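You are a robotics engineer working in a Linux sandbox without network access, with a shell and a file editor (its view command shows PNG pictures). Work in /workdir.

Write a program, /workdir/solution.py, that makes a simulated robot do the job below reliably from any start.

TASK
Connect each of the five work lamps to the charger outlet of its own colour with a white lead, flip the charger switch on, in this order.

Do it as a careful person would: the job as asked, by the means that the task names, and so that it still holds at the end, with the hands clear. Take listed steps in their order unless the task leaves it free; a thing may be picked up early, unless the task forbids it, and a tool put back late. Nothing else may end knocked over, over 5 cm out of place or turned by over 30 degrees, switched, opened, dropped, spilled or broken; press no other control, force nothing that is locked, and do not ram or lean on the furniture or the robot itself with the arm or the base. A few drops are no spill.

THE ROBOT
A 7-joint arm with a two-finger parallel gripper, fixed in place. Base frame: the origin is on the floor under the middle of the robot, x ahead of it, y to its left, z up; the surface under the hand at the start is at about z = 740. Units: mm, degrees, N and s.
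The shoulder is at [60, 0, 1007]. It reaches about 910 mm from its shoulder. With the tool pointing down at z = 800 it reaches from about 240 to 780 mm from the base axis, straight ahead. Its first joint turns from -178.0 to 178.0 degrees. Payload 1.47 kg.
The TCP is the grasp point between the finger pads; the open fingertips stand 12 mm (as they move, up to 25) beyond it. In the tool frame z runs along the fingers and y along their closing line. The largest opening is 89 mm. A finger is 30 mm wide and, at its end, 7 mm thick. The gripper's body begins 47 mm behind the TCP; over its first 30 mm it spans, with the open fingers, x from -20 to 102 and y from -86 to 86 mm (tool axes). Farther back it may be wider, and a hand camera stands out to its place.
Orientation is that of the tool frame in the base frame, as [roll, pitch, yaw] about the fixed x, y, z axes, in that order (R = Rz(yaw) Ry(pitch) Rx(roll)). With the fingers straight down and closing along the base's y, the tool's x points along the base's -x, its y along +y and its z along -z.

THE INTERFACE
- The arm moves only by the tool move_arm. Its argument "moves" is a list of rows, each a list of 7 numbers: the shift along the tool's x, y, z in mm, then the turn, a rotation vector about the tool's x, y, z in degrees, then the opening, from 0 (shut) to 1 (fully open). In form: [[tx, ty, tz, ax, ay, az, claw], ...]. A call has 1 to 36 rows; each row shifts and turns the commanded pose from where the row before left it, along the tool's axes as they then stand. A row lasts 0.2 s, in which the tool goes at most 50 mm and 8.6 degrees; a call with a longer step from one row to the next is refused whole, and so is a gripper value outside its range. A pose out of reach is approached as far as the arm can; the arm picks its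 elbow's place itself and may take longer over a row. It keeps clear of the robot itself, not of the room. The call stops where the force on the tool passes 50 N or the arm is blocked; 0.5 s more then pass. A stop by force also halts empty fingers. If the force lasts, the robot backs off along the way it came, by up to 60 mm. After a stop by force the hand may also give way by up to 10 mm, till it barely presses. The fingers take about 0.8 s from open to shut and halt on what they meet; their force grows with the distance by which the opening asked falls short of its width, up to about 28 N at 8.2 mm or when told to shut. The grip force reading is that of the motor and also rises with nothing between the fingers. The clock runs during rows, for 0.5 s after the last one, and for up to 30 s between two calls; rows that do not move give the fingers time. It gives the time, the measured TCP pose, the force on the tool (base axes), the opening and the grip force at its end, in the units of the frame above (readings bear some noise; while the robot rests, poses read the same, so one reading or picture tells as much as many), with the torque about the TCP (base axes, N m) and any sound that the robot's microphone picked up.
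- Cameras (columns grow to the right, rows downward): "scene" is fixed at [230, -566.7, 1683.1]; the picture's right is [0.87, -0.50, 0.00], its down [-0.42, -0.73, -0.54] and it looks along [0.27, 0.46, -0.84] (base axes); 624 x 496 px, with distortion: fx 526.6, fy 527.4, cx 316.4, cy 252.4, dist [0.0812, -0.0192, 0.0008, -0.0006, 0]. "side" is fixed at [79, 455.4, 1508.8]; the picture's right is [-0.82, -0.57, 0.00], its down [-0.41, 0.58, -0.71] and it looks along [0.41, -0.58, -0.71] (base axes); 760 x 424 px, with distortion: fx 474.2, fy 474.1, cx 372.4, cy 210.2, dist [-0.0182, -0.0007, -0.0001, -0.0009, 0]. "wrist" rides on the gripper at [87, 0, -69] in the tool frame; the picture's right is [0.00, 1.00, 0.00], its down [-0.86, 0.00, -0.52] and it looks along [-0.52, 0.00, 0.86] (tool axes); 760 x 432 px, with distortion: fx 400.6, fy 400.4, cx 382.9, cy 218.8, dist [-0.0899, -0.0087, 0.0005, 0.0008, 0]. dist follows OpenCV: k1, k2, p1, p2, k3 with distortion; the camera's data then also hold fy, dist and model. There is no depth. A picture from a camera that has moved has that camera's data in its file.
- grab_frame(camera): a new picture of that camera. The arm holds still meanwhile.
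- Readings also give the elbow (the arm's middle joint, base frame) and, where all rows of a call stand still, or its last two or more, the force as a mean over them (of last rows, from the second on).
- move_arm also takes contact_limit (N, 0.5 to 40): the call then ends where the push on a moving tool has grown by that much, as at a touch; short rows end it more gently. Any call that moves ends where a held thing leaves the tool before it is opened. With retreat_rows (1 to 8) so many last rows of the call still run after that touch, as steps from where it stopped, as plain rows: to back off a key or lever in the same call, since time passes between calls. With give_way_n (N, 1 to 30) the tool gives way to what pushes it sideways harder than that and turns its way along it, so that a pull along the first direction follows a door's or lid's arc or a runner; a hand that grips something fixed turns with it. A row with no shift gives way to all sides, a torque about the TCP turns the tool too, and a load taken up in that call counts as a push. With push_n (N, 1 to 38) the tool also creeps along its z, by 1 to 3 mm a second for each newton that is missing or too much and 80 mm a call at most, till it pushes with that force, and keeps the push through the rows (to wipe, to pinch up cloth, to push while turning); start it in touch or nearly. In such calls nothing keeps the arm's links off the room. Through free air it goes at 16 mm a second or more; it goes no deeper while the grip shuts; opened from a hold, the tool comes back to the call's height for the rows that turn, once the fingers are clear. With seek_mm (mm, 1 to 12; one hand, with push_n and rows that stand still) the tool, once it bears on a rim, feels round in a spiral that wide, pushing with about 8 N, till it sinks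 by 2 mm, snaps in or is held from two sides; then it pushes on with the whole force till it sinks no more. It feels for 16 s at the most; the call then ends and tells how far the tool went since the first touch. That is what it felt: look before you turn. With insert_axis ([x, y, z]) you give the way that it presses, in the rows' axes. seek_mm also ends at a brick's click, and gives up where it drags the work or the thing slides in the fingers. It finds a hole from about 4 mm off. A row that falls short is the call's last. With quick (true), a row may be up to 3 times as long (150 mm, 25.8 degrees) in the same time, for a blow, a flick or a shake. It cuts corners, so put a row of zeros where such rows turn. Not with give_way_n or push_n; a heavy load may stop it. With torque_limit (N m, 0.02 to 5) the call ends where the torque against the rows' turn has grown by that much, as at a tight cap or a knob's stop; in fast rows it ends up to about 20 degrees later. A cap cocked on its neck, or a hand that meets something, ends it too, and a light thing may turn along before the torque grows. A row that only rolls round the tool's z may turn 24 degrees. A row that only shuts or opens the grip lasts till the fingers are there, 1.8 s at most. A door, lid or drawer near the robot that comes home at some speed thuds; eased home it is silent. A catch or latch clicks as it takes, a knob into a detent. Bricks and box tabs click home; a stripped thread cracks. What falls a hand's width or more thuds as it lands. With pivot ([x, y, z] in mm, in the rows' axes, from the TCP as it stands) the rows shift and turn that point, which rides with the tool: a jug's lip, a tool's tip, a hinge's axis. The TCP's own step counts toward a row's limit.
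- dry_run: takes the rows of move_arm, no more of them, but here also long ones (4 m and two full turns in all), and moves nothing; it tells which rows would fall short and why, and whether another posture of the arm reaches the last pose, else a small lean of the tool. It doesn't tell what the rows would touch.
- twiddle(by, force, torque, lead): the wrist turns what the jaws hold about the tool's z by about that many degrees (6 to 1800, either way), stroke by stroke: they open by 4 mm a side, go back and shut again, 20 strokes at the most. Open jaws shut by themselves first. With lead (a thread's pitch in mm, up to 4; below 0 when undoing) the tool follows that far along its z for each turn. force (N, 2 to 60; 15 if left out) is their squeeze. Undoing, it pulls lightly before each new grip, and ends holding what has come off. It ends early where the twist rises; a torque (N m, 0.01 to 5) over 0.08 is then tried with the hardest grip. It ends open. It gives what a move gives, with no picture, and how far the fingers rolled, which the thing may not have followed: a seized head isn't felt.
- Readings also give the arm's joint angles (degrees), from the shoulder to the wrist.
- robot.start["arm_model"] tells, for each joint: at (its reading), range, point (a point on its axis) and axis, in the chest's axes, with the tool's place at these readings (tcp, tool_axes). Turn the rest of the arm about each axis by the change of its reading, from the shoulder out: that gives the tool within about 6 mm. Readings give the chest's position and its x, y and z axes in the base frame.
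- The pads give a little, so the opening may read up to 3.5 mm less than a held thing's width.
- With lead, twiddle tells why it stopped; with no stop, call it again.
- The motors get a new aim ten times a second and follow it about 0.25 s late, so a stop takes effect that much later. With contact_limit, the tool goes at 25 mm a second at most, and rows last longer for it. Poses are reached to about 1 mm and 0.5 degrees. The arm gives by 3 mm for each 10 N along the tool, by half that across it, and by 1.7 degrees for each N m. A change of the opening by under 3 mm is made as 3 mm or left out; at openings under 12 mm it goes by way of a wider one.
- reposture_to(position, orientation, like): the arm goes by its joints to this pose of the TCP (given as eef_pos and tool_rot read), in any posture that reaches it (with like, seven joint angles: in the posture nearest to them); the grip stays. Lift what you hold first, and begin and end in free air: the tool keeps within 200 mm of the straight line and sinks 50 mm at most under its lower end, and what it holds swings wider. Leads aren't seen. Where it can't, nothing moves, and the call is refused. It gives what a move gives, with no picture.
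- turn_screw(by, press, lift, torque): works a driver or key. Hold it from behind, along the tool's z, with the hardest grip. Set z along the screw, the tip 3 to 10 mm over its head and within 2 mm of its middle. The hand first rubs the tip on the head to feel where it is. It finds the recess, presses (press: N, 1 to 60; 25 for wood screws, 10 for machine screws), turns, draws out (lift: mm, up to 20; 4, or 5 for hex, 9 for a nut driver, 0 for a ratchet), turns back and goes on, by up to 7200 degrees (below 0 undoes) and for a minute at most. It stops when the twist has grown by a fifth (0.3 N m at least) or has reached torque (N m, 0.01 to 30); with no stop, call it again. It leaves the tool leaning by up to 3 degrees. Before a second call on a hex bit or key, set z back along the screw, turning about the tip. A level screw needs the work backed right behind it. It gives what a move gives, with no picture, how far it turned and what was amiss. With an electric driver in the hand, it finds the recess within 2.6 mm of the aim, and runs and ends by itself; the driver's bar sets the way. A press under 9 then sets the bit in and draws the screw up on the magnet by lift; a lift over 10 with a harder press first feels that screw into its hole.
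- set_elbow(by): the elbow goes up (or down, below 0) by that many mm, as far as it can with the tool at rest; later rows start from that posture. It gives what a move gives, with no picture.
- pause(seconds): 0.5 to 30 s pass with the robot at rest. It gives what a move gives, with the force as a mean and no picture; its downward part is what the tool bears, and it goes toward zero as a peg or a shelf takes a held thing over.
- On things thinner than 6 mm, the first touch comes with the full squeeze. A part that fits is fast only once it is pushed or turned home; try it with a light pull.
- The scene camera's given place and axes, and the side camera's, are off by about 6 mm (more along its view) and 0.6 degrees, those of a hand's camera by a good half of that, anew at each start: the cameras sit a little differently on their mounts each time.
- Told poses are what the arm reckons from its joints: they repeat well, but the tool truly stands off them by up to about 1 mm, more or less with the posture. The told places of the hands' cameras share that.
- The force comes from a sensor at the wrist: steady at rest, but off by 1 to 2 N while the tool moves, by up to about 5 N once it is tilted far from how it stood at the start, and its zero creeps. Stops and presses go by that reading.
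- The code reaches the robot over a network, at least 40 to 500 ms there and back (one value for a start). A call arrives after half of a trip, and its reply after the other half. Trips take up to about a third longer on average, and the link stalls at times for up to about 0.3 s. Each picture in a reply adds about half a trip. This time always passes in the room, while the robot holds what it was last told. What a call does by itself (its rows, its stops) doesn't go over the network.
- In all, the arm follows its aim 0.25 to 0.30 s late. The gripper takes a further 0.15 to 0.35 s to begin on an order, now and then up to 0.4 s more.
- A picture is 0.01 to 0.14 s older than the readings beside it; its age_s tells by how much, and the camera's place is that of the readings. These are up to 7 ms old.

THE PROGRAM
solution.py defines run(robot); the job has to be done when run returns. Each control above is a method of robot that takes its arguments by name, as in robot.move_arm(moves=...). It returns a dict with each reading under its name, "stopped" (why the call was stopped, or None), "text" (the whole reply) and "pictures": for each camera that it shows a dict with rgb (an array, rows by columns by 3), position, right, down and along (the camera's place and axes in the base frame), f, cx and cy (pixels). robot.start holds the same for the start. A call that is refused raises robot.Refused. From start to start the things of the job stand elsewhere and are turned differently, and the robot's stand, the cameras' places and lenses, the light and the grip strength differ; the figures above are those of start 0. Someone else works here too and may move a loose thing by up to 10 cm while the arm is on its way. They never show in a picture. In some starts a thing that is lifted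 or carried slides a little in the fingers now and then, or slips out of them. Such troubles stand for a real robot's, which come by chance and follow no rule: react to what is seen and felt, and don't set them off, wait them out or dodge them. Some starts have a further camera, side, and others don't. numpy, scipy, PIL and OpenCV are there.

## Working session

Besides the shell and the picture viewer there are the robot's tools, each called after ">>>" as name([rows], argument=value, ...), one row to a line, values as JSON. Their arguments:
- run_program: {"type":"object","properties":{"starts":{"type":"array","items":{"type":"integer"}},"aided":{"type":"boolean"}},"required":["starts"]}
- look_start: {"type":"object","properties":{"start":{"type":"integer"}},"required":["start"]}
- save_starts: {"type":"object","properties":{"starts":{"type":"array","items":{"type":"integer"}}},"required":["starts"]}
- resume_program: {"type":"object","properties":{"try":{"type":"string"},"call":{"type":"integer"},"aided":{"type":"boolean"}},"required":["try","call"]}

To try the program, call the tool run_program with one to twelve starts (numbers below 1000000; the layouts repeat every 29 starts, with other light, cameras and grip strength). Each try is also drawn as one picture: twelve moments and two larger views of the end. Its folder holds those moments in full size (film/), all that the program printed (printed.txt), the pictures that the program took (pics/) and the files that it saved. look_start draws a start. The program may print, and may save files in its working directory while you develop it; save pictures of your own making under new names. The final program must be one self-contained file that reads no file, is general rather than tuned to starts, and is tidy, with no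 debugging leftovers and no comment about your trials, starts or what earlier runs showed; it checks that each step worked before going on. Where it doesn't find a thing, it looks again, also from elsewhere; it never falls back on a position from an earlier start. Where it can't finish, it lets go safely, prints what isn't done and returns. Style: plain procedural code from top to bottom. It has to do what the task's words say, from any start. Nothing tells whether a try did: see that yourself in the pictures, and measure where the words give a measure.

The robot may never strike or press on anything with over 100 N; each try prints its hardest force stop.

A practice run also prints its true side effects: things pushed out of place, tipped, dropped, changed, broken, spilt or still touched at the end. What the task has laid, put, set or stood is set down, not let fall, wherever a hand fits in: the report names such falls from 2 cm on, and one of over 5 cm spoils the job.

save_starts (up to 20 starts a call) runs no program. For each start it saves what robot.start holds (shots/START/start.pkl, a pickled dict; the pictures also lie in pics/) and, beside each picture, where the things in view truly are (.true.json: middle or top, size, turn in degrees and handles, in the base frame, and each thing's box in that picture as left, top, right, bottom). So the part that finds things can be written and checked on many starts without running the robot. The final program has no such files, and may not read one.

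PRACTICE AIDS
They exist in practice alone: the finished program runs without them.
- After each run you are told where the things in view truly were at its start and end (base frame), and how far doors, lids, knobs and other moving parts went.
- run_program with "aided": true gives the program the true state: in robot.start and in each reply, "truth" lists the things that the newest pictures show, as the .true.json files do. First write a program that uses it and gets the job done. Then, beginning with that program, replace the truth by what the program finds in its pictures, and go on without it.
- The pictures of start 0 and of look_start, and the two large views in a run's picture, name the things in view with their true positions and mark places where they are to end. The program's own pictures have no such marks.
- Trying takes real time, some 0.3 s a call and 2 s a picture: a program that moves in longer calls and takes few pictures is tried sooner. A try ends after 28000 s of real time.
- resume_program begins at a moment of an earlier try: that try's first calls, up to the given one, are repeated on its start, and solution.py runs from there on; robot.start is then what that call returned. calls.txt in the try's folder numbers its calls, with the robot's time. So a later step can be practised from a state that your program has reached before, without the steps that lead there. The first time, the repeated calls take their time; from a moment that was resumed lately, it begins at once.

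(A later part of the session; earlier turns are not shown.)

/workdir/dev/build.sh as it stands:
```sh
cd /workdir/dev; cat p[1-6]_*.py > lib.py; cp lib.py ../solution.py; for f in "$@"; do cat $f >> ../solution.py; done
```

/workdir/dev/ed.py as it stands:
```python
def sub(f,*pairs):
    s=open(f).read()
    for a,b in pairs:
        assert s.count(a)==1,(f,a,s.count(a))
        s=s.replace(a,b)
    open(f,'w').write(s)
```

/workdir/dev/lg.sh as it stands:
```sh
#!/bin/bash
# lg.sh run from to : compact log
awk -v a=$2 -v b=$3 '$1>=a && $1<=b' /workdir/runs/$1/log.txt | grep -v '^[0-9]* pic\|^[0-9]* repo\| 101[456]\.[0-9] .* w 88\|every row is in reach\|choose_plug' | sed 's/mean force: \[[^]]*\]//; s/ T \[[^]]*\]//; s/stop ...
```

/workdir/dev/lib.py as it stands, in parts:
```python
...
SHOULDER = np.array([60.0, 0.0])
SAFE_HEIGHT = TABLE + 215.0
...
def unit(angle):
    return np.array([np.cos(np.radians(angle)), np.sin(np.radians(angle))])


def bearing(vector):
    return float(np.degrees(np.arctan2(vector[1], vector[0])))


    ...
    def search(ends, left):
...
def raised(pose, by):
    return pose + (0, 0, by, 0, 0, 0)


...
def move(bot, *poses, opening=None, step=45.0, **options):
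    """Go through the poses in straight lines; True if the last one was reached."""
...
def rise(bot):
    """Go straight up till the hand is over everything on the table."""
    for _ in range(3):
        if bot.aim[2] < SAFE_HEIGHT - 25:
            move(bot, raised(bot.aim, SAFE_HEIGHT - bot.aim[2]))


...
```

View /workdir/view/s.jpg

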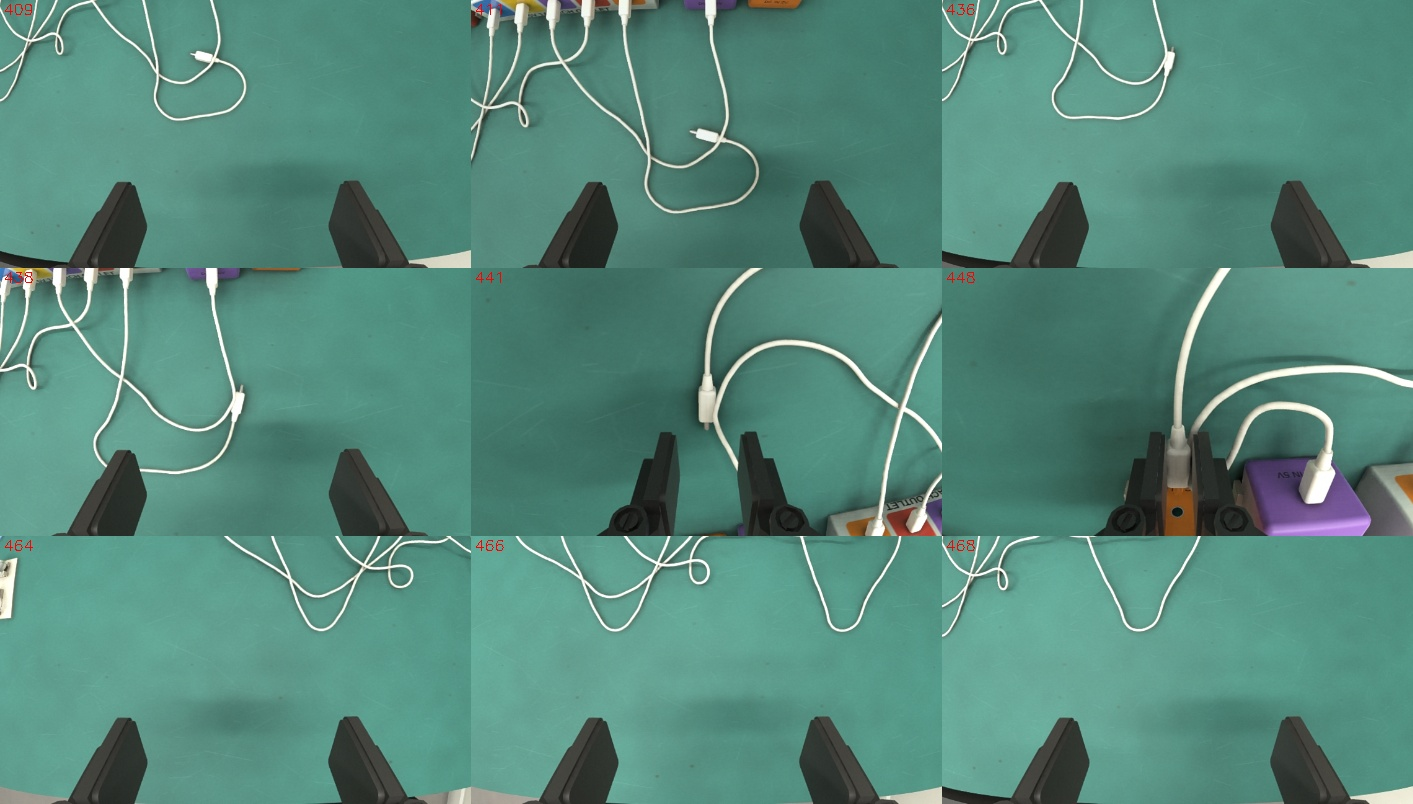

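```bash
cd /workdir && cat dev/maps.py; bash dev/lg.sh 033_start1019 286 395 150 | grep -v "t[0-9]* \[.* w 88" | grep -v "move [234] t" | head -70; python3 dev/maps.py 033_start1019 190 440
```

```text
from rp import *
r='/workdir/runs/'+sys.argv[1]; a,b=int(sys.argv[2]),int(sys.argv[3])
fs=[f for f in sorted(glob.glob(r+'/map_*.png')) if a<=int(f[-7:-4])<=b]
c=eval(sys.argv[4]) if len(sys.argv)>4 else (0,480,60,-60); sc=float(sys.argv[5]) if len(sys.argv)>5 else .6
sheet([lab(cv2.resize(cv2.imread(f)[c[0]:c[1],c[2]:c[3]],None,fx=sc,fy=sc,interpolation=cv2.INTER_AREA),f[-7:]) for f in fs],int(sys.argv[6]) if len(sys.argv)>6 else 3)
286 move 6 t601 [ 649.6 -15.4 954.4 -179.9 -4.4 -0.1] F [0.1, 0.2, -0.1] w 22.0 j3 -18 j7 173 e 1262 
286 plug_in [<557.4 23.6 h30.0 s0.94> [purple outlet]] -> True
299 find_leads -> [L([<501.4 -240.3 h-169.5 s0.83>] ('purple', 'outlet') t-12) L([<498.9 -207.8 h42.0 s0.97> <496.9 -257.8 h28.5 s0.65>] None t164)]
301 find_again [. <501.4 -240.3 h-169.5 s0.83>] -> <501.9 -239.8 h-171.0 s0.83>
301 plug_is_free False
301 find_again [. <501.4 -240.3 h-169.5 s0.83>] -> <501.9 -239.8 h-171.0 s0.83>
301 find_hold -> [<543.2 -231.9 h-165.9> 43.0]
305 move 3 {'contact_limit': 4} t634 [ 543. -232. 765.9 13.9 -0.1 0.2] F [0.0, 0.1, 0.3] w 14.8 j3 -1 j7 -40 e 1236 
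306 take -> 2.9
307 move 13 {'contact_limit': 4} t644 [ 553.1 -101.9 810.2 69.5 -0. -0.1] F [0.0, -0.1, 0.0] w 2.9 j3 11 j7 -77 e 1266 
308 move 2 {'contact_limit': 4} t646 [ 553.1 -101.1 768.1 69.5 -0. -0.1] F [-0.2, -0.1, 0.1] w 2.9 j3 10 j7 -76 e 1252 
310 move 7 {'contact_limit': 6} t656 [554.1 -99. 955.2 69.5 -0. -0.1] F [0.1, 0.0, 0.1] w 22.0 j3 12 j7 -80 e 1291 
310 draw_out [<501.4 -240.3 h-169.5 s0.83> .] -> None
310 lay_better [<501.4 -240.3 h-169.5 s0.83> 2 .] -> None
310 plug_in [<501.4 -240.3 h-169.5 s0.83> [purple lamp]] -> False
323 find_leads -> [L([<498.6 -207.5 h42.0 s0.96> <497.1 -257.5 h28.5 s0.94>] None t166) L([<498.6 -125.0 h-142.5 s0.93>] ('purple', 'outlet') t-302)]
325 find_again [. <498.6 -125.0 h-142.5 s0.93>] -> <498.6 -125.5 h-141.0 s0.90>
325 plug_is_free True
325 find_again [. <498.6 -125.0 h-142.5 s0.93>] -> <498.6 -125.5 h-141.0 s0.90>
329 move 3 {'contact_limit': 4} t689 [ 498.5 -125.2 766. -140.9 0. 0. ] F [0.0, 0.0, 0.2] w 22.3 j3 0 j7 125 e 1270 
330 take -> 12.1
331 move 26 {'contact_limit': 7} t700 [ 554.3 -114.1 812.7 0.1 0. -0.1] F [-0.2, 0.0, 0.1] w 12.1 j3 15 j7 -8 e 1265 
332 move 3 {'contact_limit': 4} t703 [ 554.4 -114.2 771.3 0.1 0.1 0. ] F [-0.8, 0.1, 2.4] w 12.1 j3 13 j7 -6 e 1250 stopped in row 3: limit
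334 move 7 {'contact_limit': 6} t713 [ 556.9 -113.7 954.3 0.1 0.1 -0.1] F [-0.1, -0.1, 0.0] w 43.9 j3 15 j7 -11 e 1289 
334 lay_down [<498.6 -125.0 h-142.5 s0.93> 0.1] -> None
334 lay_better [<498.6 -125.0 h-142.5 s0.93> 3 .] -> None
334 plug_in [<498.6 -125.0 h-142.5 s0.93> [purple lamp]] -> False
347 find_leads -> [L([<498.7 -207.5 h42.0 s0.97> <497.2 -257.5 h28.5 s0.94>] None t166) L([<492.7 -112.5 h-96.0 s0.95>] ('purple', 'outlet') t-82)]
349 find_again [. <492.7 -112.5 h-96.0 s0.95>] -> <493.2 -112.0 h-96.0 s0.92>
349 plug_is_free True
349 find_again [. <492.7 -112.5 h-96.0 s0.95>] -> <493.2 -112.0 h-96.0 s0.92>
353 move 3 {'contact_limit': 4} t746 [ 492.9 -112.1 766.2 -95.9 -0.1 0.1] F [0.1, 0.0, 0.2] w 21.6 j3 3 j7 82 e 1272 
354 take -> 12.1
355 move 21 {'contact_limit': 7} t756 [534.3 -74.3 812.9 -0.1 0.1 0. ] F [-0.2, -0.1, 0.1] w 12.1 j3 11 j7 -6 e 1276 
356 move 3 {'contact_limit': 4} t759 [534.5 -75. 769.3 -0.1 0.1 -0.1] F [-0.2, -0.7, 1.6] w 12.1 j3 10 j7 -4 e 1262 stopped in row 3: limit
358 move 7 {'contact_limit': 6} t769 [537.4 -74.1 954.6 -0.1 0.1 -0.1] F [0.0, 0.0, 0.4] w 43.9 j3 11 j7 -8 e 1297 
358 lay_down [<492.7 -112.5 h-96.0 s0.95> 0.1] -> None
358 lay_better [<492.7 -112.5 h-96.0 s0.95> 4 .] -> None
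358 plug_in [<492.7 -112.5 h-96.0 s0.95> [purple lamp]] -> False
371 find_leads -> [L([<509.5 -83.0 h-91.5 s0.94>] ('purple', 'outlet') t-26) L([<497.0 -257.5 h28.5 s0.94> <498.5 -207.5 h42.0 s0.97>] None t-164)]
373 find_again [. <509.5 -83.0 h-91.5 s0.94>] -> <509.5 -82.5 h-91.5 s0.92>
373 plug_is_free True
373 find_again [. <509.5 -83.0 h-91.5 s0.94>] -> <509.5 -82.5 h-91.5 s0.92>
377 move 3 {'contact_limit': 4} t803 [509.4 -82.5 766.3 -91.4 0.2 -0.1] F [-0.1, 0.0, 0.6] w 22.3 j3 -1 j7 81 e 1269 
378 take -> 12.1
379 move 20 {'contact_limit': 7} t816 [ 574.3 -234.1 812.4 -0.1 -0.1 0. ] F [-0.3, 0.2, 0.2] w 12.1 j3 5 j7 -22 e 1238 
380 move 3 {'contact_limit': 4} t819 [ 574.1 -234.1 766.4 -0.1 -0.1 0. ] F [-0.2, 0.2, 0.5] w 12.1 j3 6 j7 -21 e 1221 
382 move 7 {'contact_limit': 6} t829 [ 577.4 -233.6 954.6 -0.1 -0.1 0. ] F [-0.2, 0.1, 0.2] w 43.9 j3 7 j7 -22 e 1266 
382 lay_down [<509.5 -83.0 h-91.5 s0.94> 0.1] -> None
382 lay_better [<509.5 -83.0 h-91.5 s0.94> 5 .] -> None
382 plug_in [<509.5 -83.0 h-91.5 s0.94> [purple lamp]] -> False
395 find_leads -> [L([<574.6 -233.3 h-1.5 s0.95>] ('purple', 'outlet') t-174) L([<497.1 -257.3 h30.0 s0.94> <498.6 -207.3 h43.5 s0.92>] None t-164)]
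```

View /workdir/view/s.jpg

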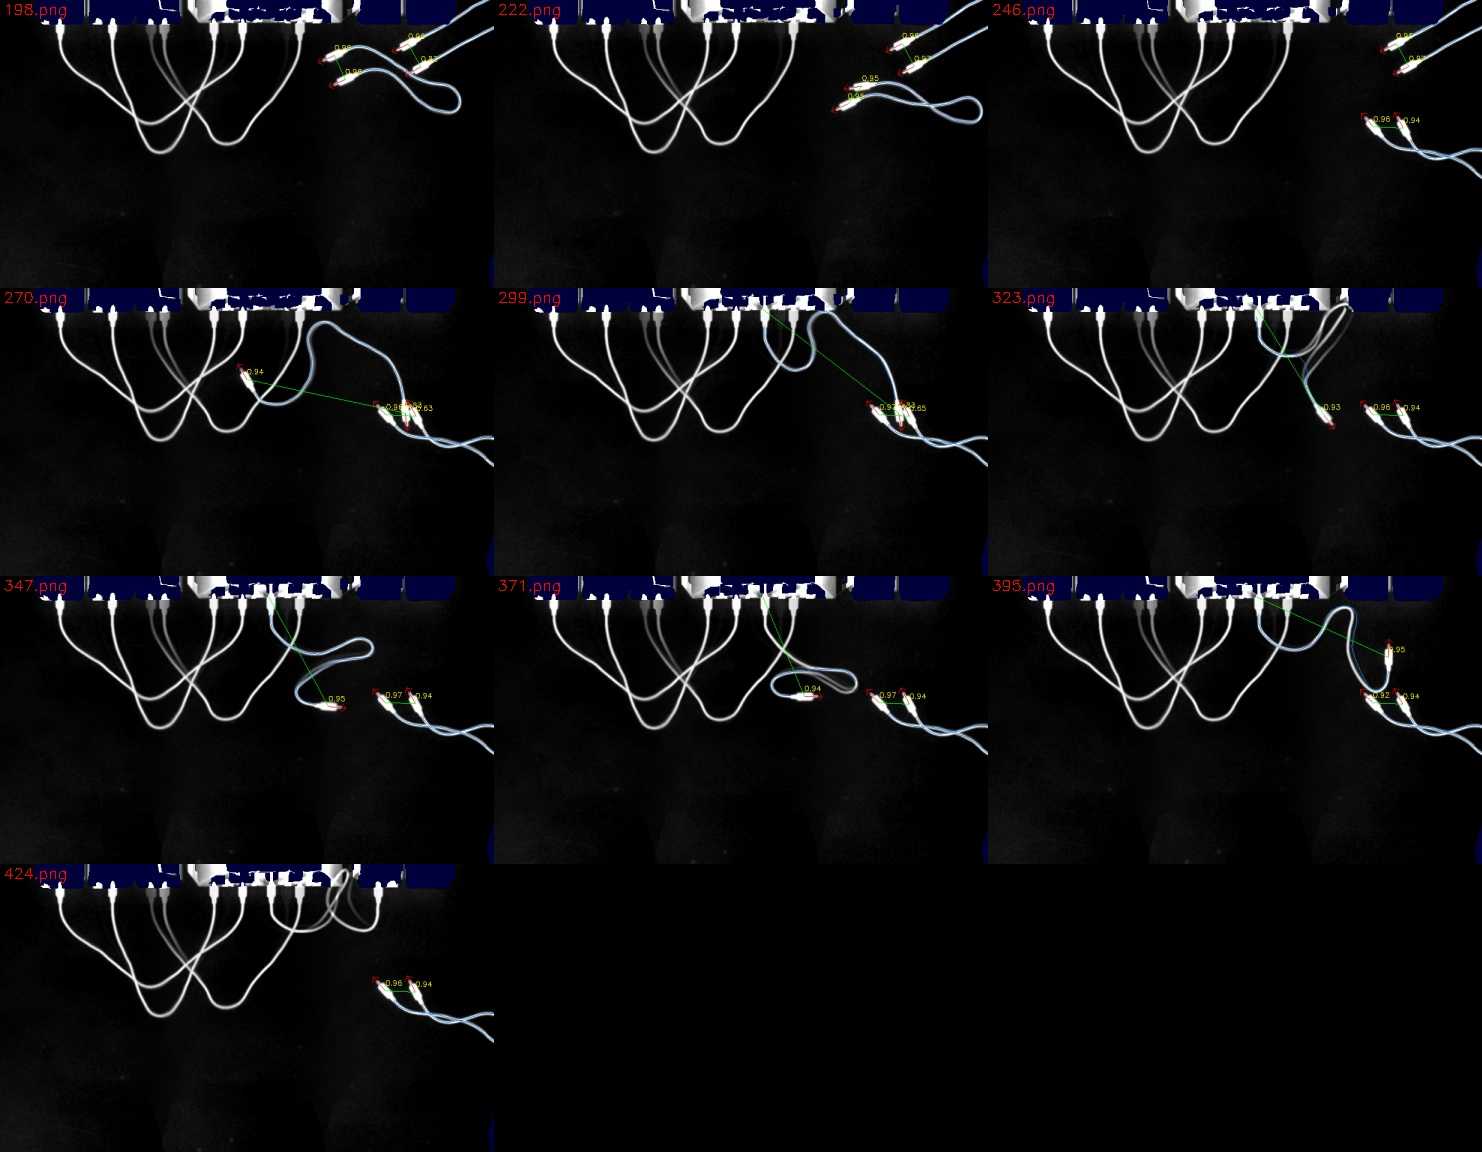

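```bash
cd /workdir && bash dev/lg.sh 033_start1013 285 380 150 | grep -v "t[0-9]* \[.* w 88" | grep -v "move [234] t\|find_again" | head -70; python3 dev/maps.py 033_start1013 280 400
```

```text
285 find_leads -> [L([<434.4 -82.2 h52.5 s0.94> <492.4 -76.7 h48.0 s0.90>] None t174)]
287 plug_is_free False
291 move 3 {'contact_limit': 4} t659 [505.5 -62.3 766.1 48. -0.1 -0.1] F [0.1, -0.2, -0.5] w 22.1 j3 2 j7 -55 e 1272 
292 take -> 12.0
293 move 14 {'contact_limit': 7} t668 [575.8 -92.5 812.8 -0. 0.1 0. ] F [-0.1, -0.1, -0.6] w 12.0 j3 -4 j7 -12 e 1259 
294 move 3 {'contact_limit': 4} t671 [575.7 -92.7 766.7 0. 0.1 0.1] F [0.3, 0.1, 0.0] w 12.0 j3 -6 j7 -13 e 1242 
296 move 7 {'contact_limit': 6} t682 [578.8 -93.3 955.1 0. 0.1 0. ] F [0.0, -0.1, -0.5] w 43.9 j3 -7 j7 -11 e 1284 
296 lay_down [<492.4 -76.7 h48.0 s0.90> 0.1] -> None
296 lay_better [<492.4 -76.7 h48.0 s0.90> 0 .] -> None
296 plug_in [<492.4 -76.7 h48.0 s0.90> [purple lamp]] -> False
309 find_leads -> [L([<433.6 -79.7 h40.5 s0.94> <555.6 -93.2 h27.0 s0.91>] None t168)]
311 plug_is_free True
317 move 3 {'contact_limit': 4} t723 [ 550. -97.7 766.4 -153. 0.1 -0.1] F [0.0, 0.3, -0.7] w 21.6 j3 -2 j7 141 e 1253 
318 take -> 12.0
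319 move 15 {'contact_limit': 7} t733 [ 580. -212.5 812. -168.6 -0.4 -0.3] F [2.9, 3.3, -1.2] w 12.0 j3 -8 j7 142 e 1240 stopped in row 9: limit
320 move 13 {'contact_limit': 7} t743 [ 574.1 -95.1 813.3 -180.1 0.1 0.3] F [0.3, 0.3, -0.5] w 12.0 j3 -9 j7 167 e 1259 
321 move 3 {'contact_limit': 4} t746 [ 574.2 -95.3 767.5 -180.1 0.1 0.3] F [-0.8, 0.0, 1.8] w 12.0 j3 -8 j7 166 e 1243 
323 move 7 {'contact_limit': 6} t756 [ 571.7 -94.7 954.8 -180.1 0.1 0.3] F [0.3, 0.1, -0.8] w 43.9 j3 -11 j7 168 e 1286 
323 lay_down [<555.6 -93.2 h27.0 s0.91> -179.9] -> None
323 plug_in [<555.6 -93.2 h27.0 s0.91> [purple lamp]] -> False
336 find_leads -> [L([<578.9 -95.3 h24.0 s0.95> <434.4 -78.3 h48.0 s0.94>] None t-158)]
338 plug_is_free True
344 move 3 {'contact_limit': 4} t800 [ 573.7 -98.8 766.4 -156. 0.1 -0.1] F [0.2, 0.0, -0.2] w 21.6 j3 -4 j7 143 e 1242 
345 take -> 12.0
346 move 14 {'contact_limit': 7} t811 [ 593.7 -237.3 812.4 -173.7 -0.3 -0.3] F [2.1, 3.1, -1.4] w 12.0 j3 -11 j7 144 e 1226 stopped in row 10: limit
347 move 14 {'contact_limit': 7} t822 [ 573.7 -94.5 813.3 -180.3 0.3 0.3] F [-0.2, -0.1, -0.6] w 12.0 j3 -11 j7 166 e 1258 
348 move 3 {'contact_limit': 4} t825 [ 573.4 -94.8 767.3 -180.4 0.4 0.3] F [-0.2, 0.5, 1.9] w 12.0 j3 -11 j7 165 e 1242 
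350 move 7 {'contact_limit': 6} t836 [ 570.4 -95.1 954.8 -180.3 0.3 0.3] F [0.1, 0.1, -0.8] w 43.9 j3 -14 j7 168 e 1286 
350 lay_down [<578.9 -95.3 h24.0 s0.95> -179.9] -> None
350 plug_in [<578.9 -95.3 h24.0 s0.95> [purple lamp]] -> False
363 find_leads -> [L([<434.4 -75.0 h51.0 s0.95> <579.9 -96.0 h21.0 s0.92>] None t150)]
365 plug_is_free True
371 move 3 {'contact_limit': 4} t879 [ 574.9 -98.8 766.6 -159.2 0.1 0.2] F [0.3, 0.3, -0.5] w 22.1 j3 -4 j7 147 e 1242 
372 take -> 12.0
373 move 14 {'contact_limit': 7} t893 [ 612.9 -296.8 796.4 -179.8 0.1 -0.1] F [-0.2, 0.6, -0.4] w 12.0 j3 -12 j7 146 e 1189 
374 move 2 {'contact_limit': 7} t895 [ 631.3 -296. 796.9 -179.7 0.1 0. ] F [0.0, 0.6, -0.4] w 12.0 j3 -12 j7 147 e 1176 
375 find_hole [. <676.8 -296.8 h0.1>] -> <674.6 -299.5 h0.1>
375 measure_held_plug -> [[-29.1 0. 20.4] 0.0]
377 move 8 {'contact_limit': 22} t900 [ 658.3 -300.1 796.8 -179.8 1.4 -0.4] F [-1.5, 0.9, 1.2] w 12.0 j3 -12 j7 148 e 1144 heard: snap | stopped in ro
377 insert [[purple lamp] [-28.7 -0. 20.8] -179.9 0.0] -> True
379 move 6 t904 [ 655.9 -300.6 954.2 -179.8 1.3 -0.4] F [0.2, 0.1, -1.0] w 22.1 j3 -13 j7 149 e 1171 
379 plug_in [<579.9 -96.0 h21.0 s0.92> [purple lamp]] -> True
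```

View /workdir/view/s.jpg

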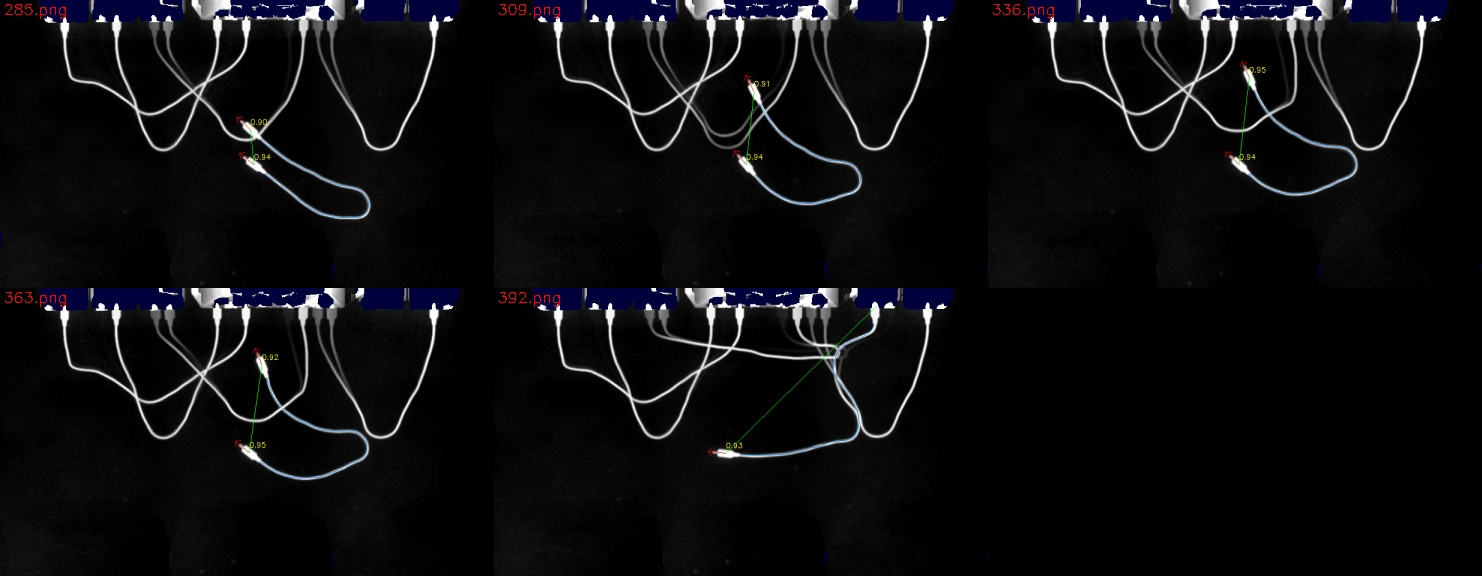

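```bash
cd /workdir && python3 - <<'EOF'
import glob,re
for r in sorted(glob.glob('runs/03[3]_*')+glob.glob('runs/02[67]_*')):
    L=[l for l in open(r+'/log.txt') if l.split()[1:2] in (['move'],['repo'])]
    out=[]
    for a,b in zip(L,L[1:]):
        if b.split()[1]=='repo':
            v=[float(x) for x in re.search(r't\d+ \[([^\]]*)\]',a).group(1).split()]
            if v[2]<935: out.append('%s:(%.0f,%.0f,%.0f)'%(a.split()[0],*v[:3]))
    n=sum('REFUSED' in l for l in open(r+'/log.txt'))
    if out or n: print(r[5:],out,n)
EOF
```

```text
026_start146 ['127:(650,-378,926)'] 0
026_start151 ['251:(651,-419,917)'] 1
026_start153 ['95:(649,-418,935)'] 3
026_start157 ['243:(650,-377,924)'] 0
026_start158 ['177:(650,-419,934)'] 2
026_start161 [] 2
026_start163 ['421:(650,-377,922)'] 0
026_start164 ['511:(650,-378,926)'] 0
026_start169 [] 1
026_start170 ['412:(648,-379,924)'] 0
026_start171 ['358:(650,-376,928)'] 1
027_start243022 ['359:(650,-378,928)'] 0
027_start27857 ['160:(650,-419,925)'] 2
027_start503977 ['226:(700,-298,922)'] 2
027_start592209 ['323:(651,-376,928)'] 0
027_start619889 ['218:(653,-376,933)'] 2
027_start656395 [] 2
027_start755919 [] 1
027_start798855 ['183:(701,-281,930)'] 0
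033_start1004 [] 1
033_start1006 ['282:(650,-378,926)'] 0
033_start1008 ['278:(650,-378,927)'] 3
033_start1013 ['243:(652,-378,925)'] 1
033_start1014 ['303:(649,-378,928)'] 2
033_start1034 ['455:(650,-377,916)'] 0
033_start1038 ['143:(701,-319,928)', '263:(707,277,930)'] 2
033_start1052 ['97:(655,-417,926)'] 2
033_start35 [] 1
033_start798855 ['157:(699,319,930)'] 0
```

```bash
cd /workdir && grep -h -A2 "REFUSED" runs/033_*/log.txt | cut -c1-230 | head -24
```

```text
495 reposture_to REFUSED it found no way there; nothing moved
496 move 6  t1103 [337.2  -8.9 945.2   0.2  31.1   0.2] F [-0.2, -0.9, -1.1] T [0.11, -0.11, 0.12] w 88.9 j3 -7 j7 2 e 1140 
497 pic
--
112 reposture_to REFUSED it found no way there; nothing moved
113 move 9  t207 [433.5 -38.4 945.5   0.1  31.1   0. ] F [0.2, -0.2, 0.4] T [0.04, 0.05, 0.03] w 88.9 j3 -6 j7 -9 e 1274 
114 pic
--
142 reposture_to REFUSED it found no way there; nothing moved
143 move 7  t260 [378.7 -38.4 945.4  -0.1  31.2   0. ] F [0.1, 0.2, 0.2] T [-0.01, 0.03, 0.0] w 88.9 j3 -13 j7 -2 e 1217 
144 pic
--
172 reposture_to REFUSED it found no way there; nothing moved
173 move 7  t318 [337.  -26.  945.5   0.1  31.2   0.1] F [0.5, 0.0, 0.3] T [0.02, 0.09, 0.01] w 88.9 j3 -11 j7 0 e 1141 
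174 pic
--
393 reposture_to REFUSED it found no way there; nothing moved
394 move 8  t934 [393.9 -46.3 945.5  -0.1  31.2   0. ] F [0.2, -0.1, -0.6] T [-0.04, 0.05, -0.01] w 88.8 j3 -6 j7 -11 e 1240 
395 pic
--
87 reposture_to REFUSED it found no way there; nothing moved
88 move 13  t159 [ 606.1 -440.1  954.2  -77.6    1.7    0.1] F [-0.6, 0.8, -0.1] T [-0.12, -0.09, -0.01] w 88.8 j3 -14 j7 37 e 1085 out of reach, approached as far as the arm can: row 12 (row 12: the arm is stretched; short by 4.0
89 move 4  t160 [ 610.9 -440.5  830.7  -82.2    0.2   -0.2] F [0.1, 0.5, 0.0] T [-0.08, 0.02, -0.01] w 29.6 j3 -11 j7 40 e 1108 
--
```

```bash
cd /workdir && cat runs/0{22,26,27,33}_*/log.txt | grep -E "^[0-9]+ (move|repo)" | sed -E 's/.* e [0-9]+ ?//; s/mean force: \[[^]]*\]//; s/[0-9]+(\.[0-9]+)?/N/g' | tr '|' '\n' | sed 's/^ *//; s/ *$//' | cut -c1-110 | sort | uniq -c | sort -rn | head -30
```

```text
  13312 
    550 stopped in row N: limit
    462 heard: snap
    125 out of reach, approached as far as the arm can: row N (row N: the arm is stretched; short by N mm and N degree
     44 heard: click
     44 N reposture_to REFUSED it found no way there; nothing moved
      3 heard: thud
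      1 the tool went since the first touch: [N, N, N]
      1 the tool went since the first touch: [N, -N, N]
      1 the tool went since the first touch: [-N, N, N]
      1 the tool went since the first touch: [-N, -N, -N]
```

```bash
cd /workdir/dev && python3 - <<'EOF'
from ed import sub
sub('p5_motion.py',('''    """Go straight up till the hand is over everything on the table."""
    for _ in range(3):
        if bot.aim[2] < SAFE_HEIGHT - 25:
            move(bot, raised(bot.aim, SAFE_HEIGHT - bot.aim[2]))
''','''    """Go up till the hand is over everything on the table: straight, and inwards where the arm is too short."""
    for inwards in (0, 25, 25):
        if bot.aim[2] < SAFE_HEIGHT - 25:
            move(bot, np.r_[bot.aim[:2] - inwards * unit(bearing(bot.aim[:2] - SHOULDER)), SAFE_HEIGHT, bot.aim[3:]])
'''))
import random
random.seed(7)
print([random.randrange(1000,34000)*29+l for l in (18,25,24,9,12,17,4,11,26,15,3,13)])
EOF
bash build.sh dbg.py; awk 'length>120' lib.py; rm -rf /workdir/runs/033_*/pics
```

```text
[644456, 315719, 779399, 120765, 166675, 207889, 723989, 139240, 437056, 100268, 192331, 853164]
```

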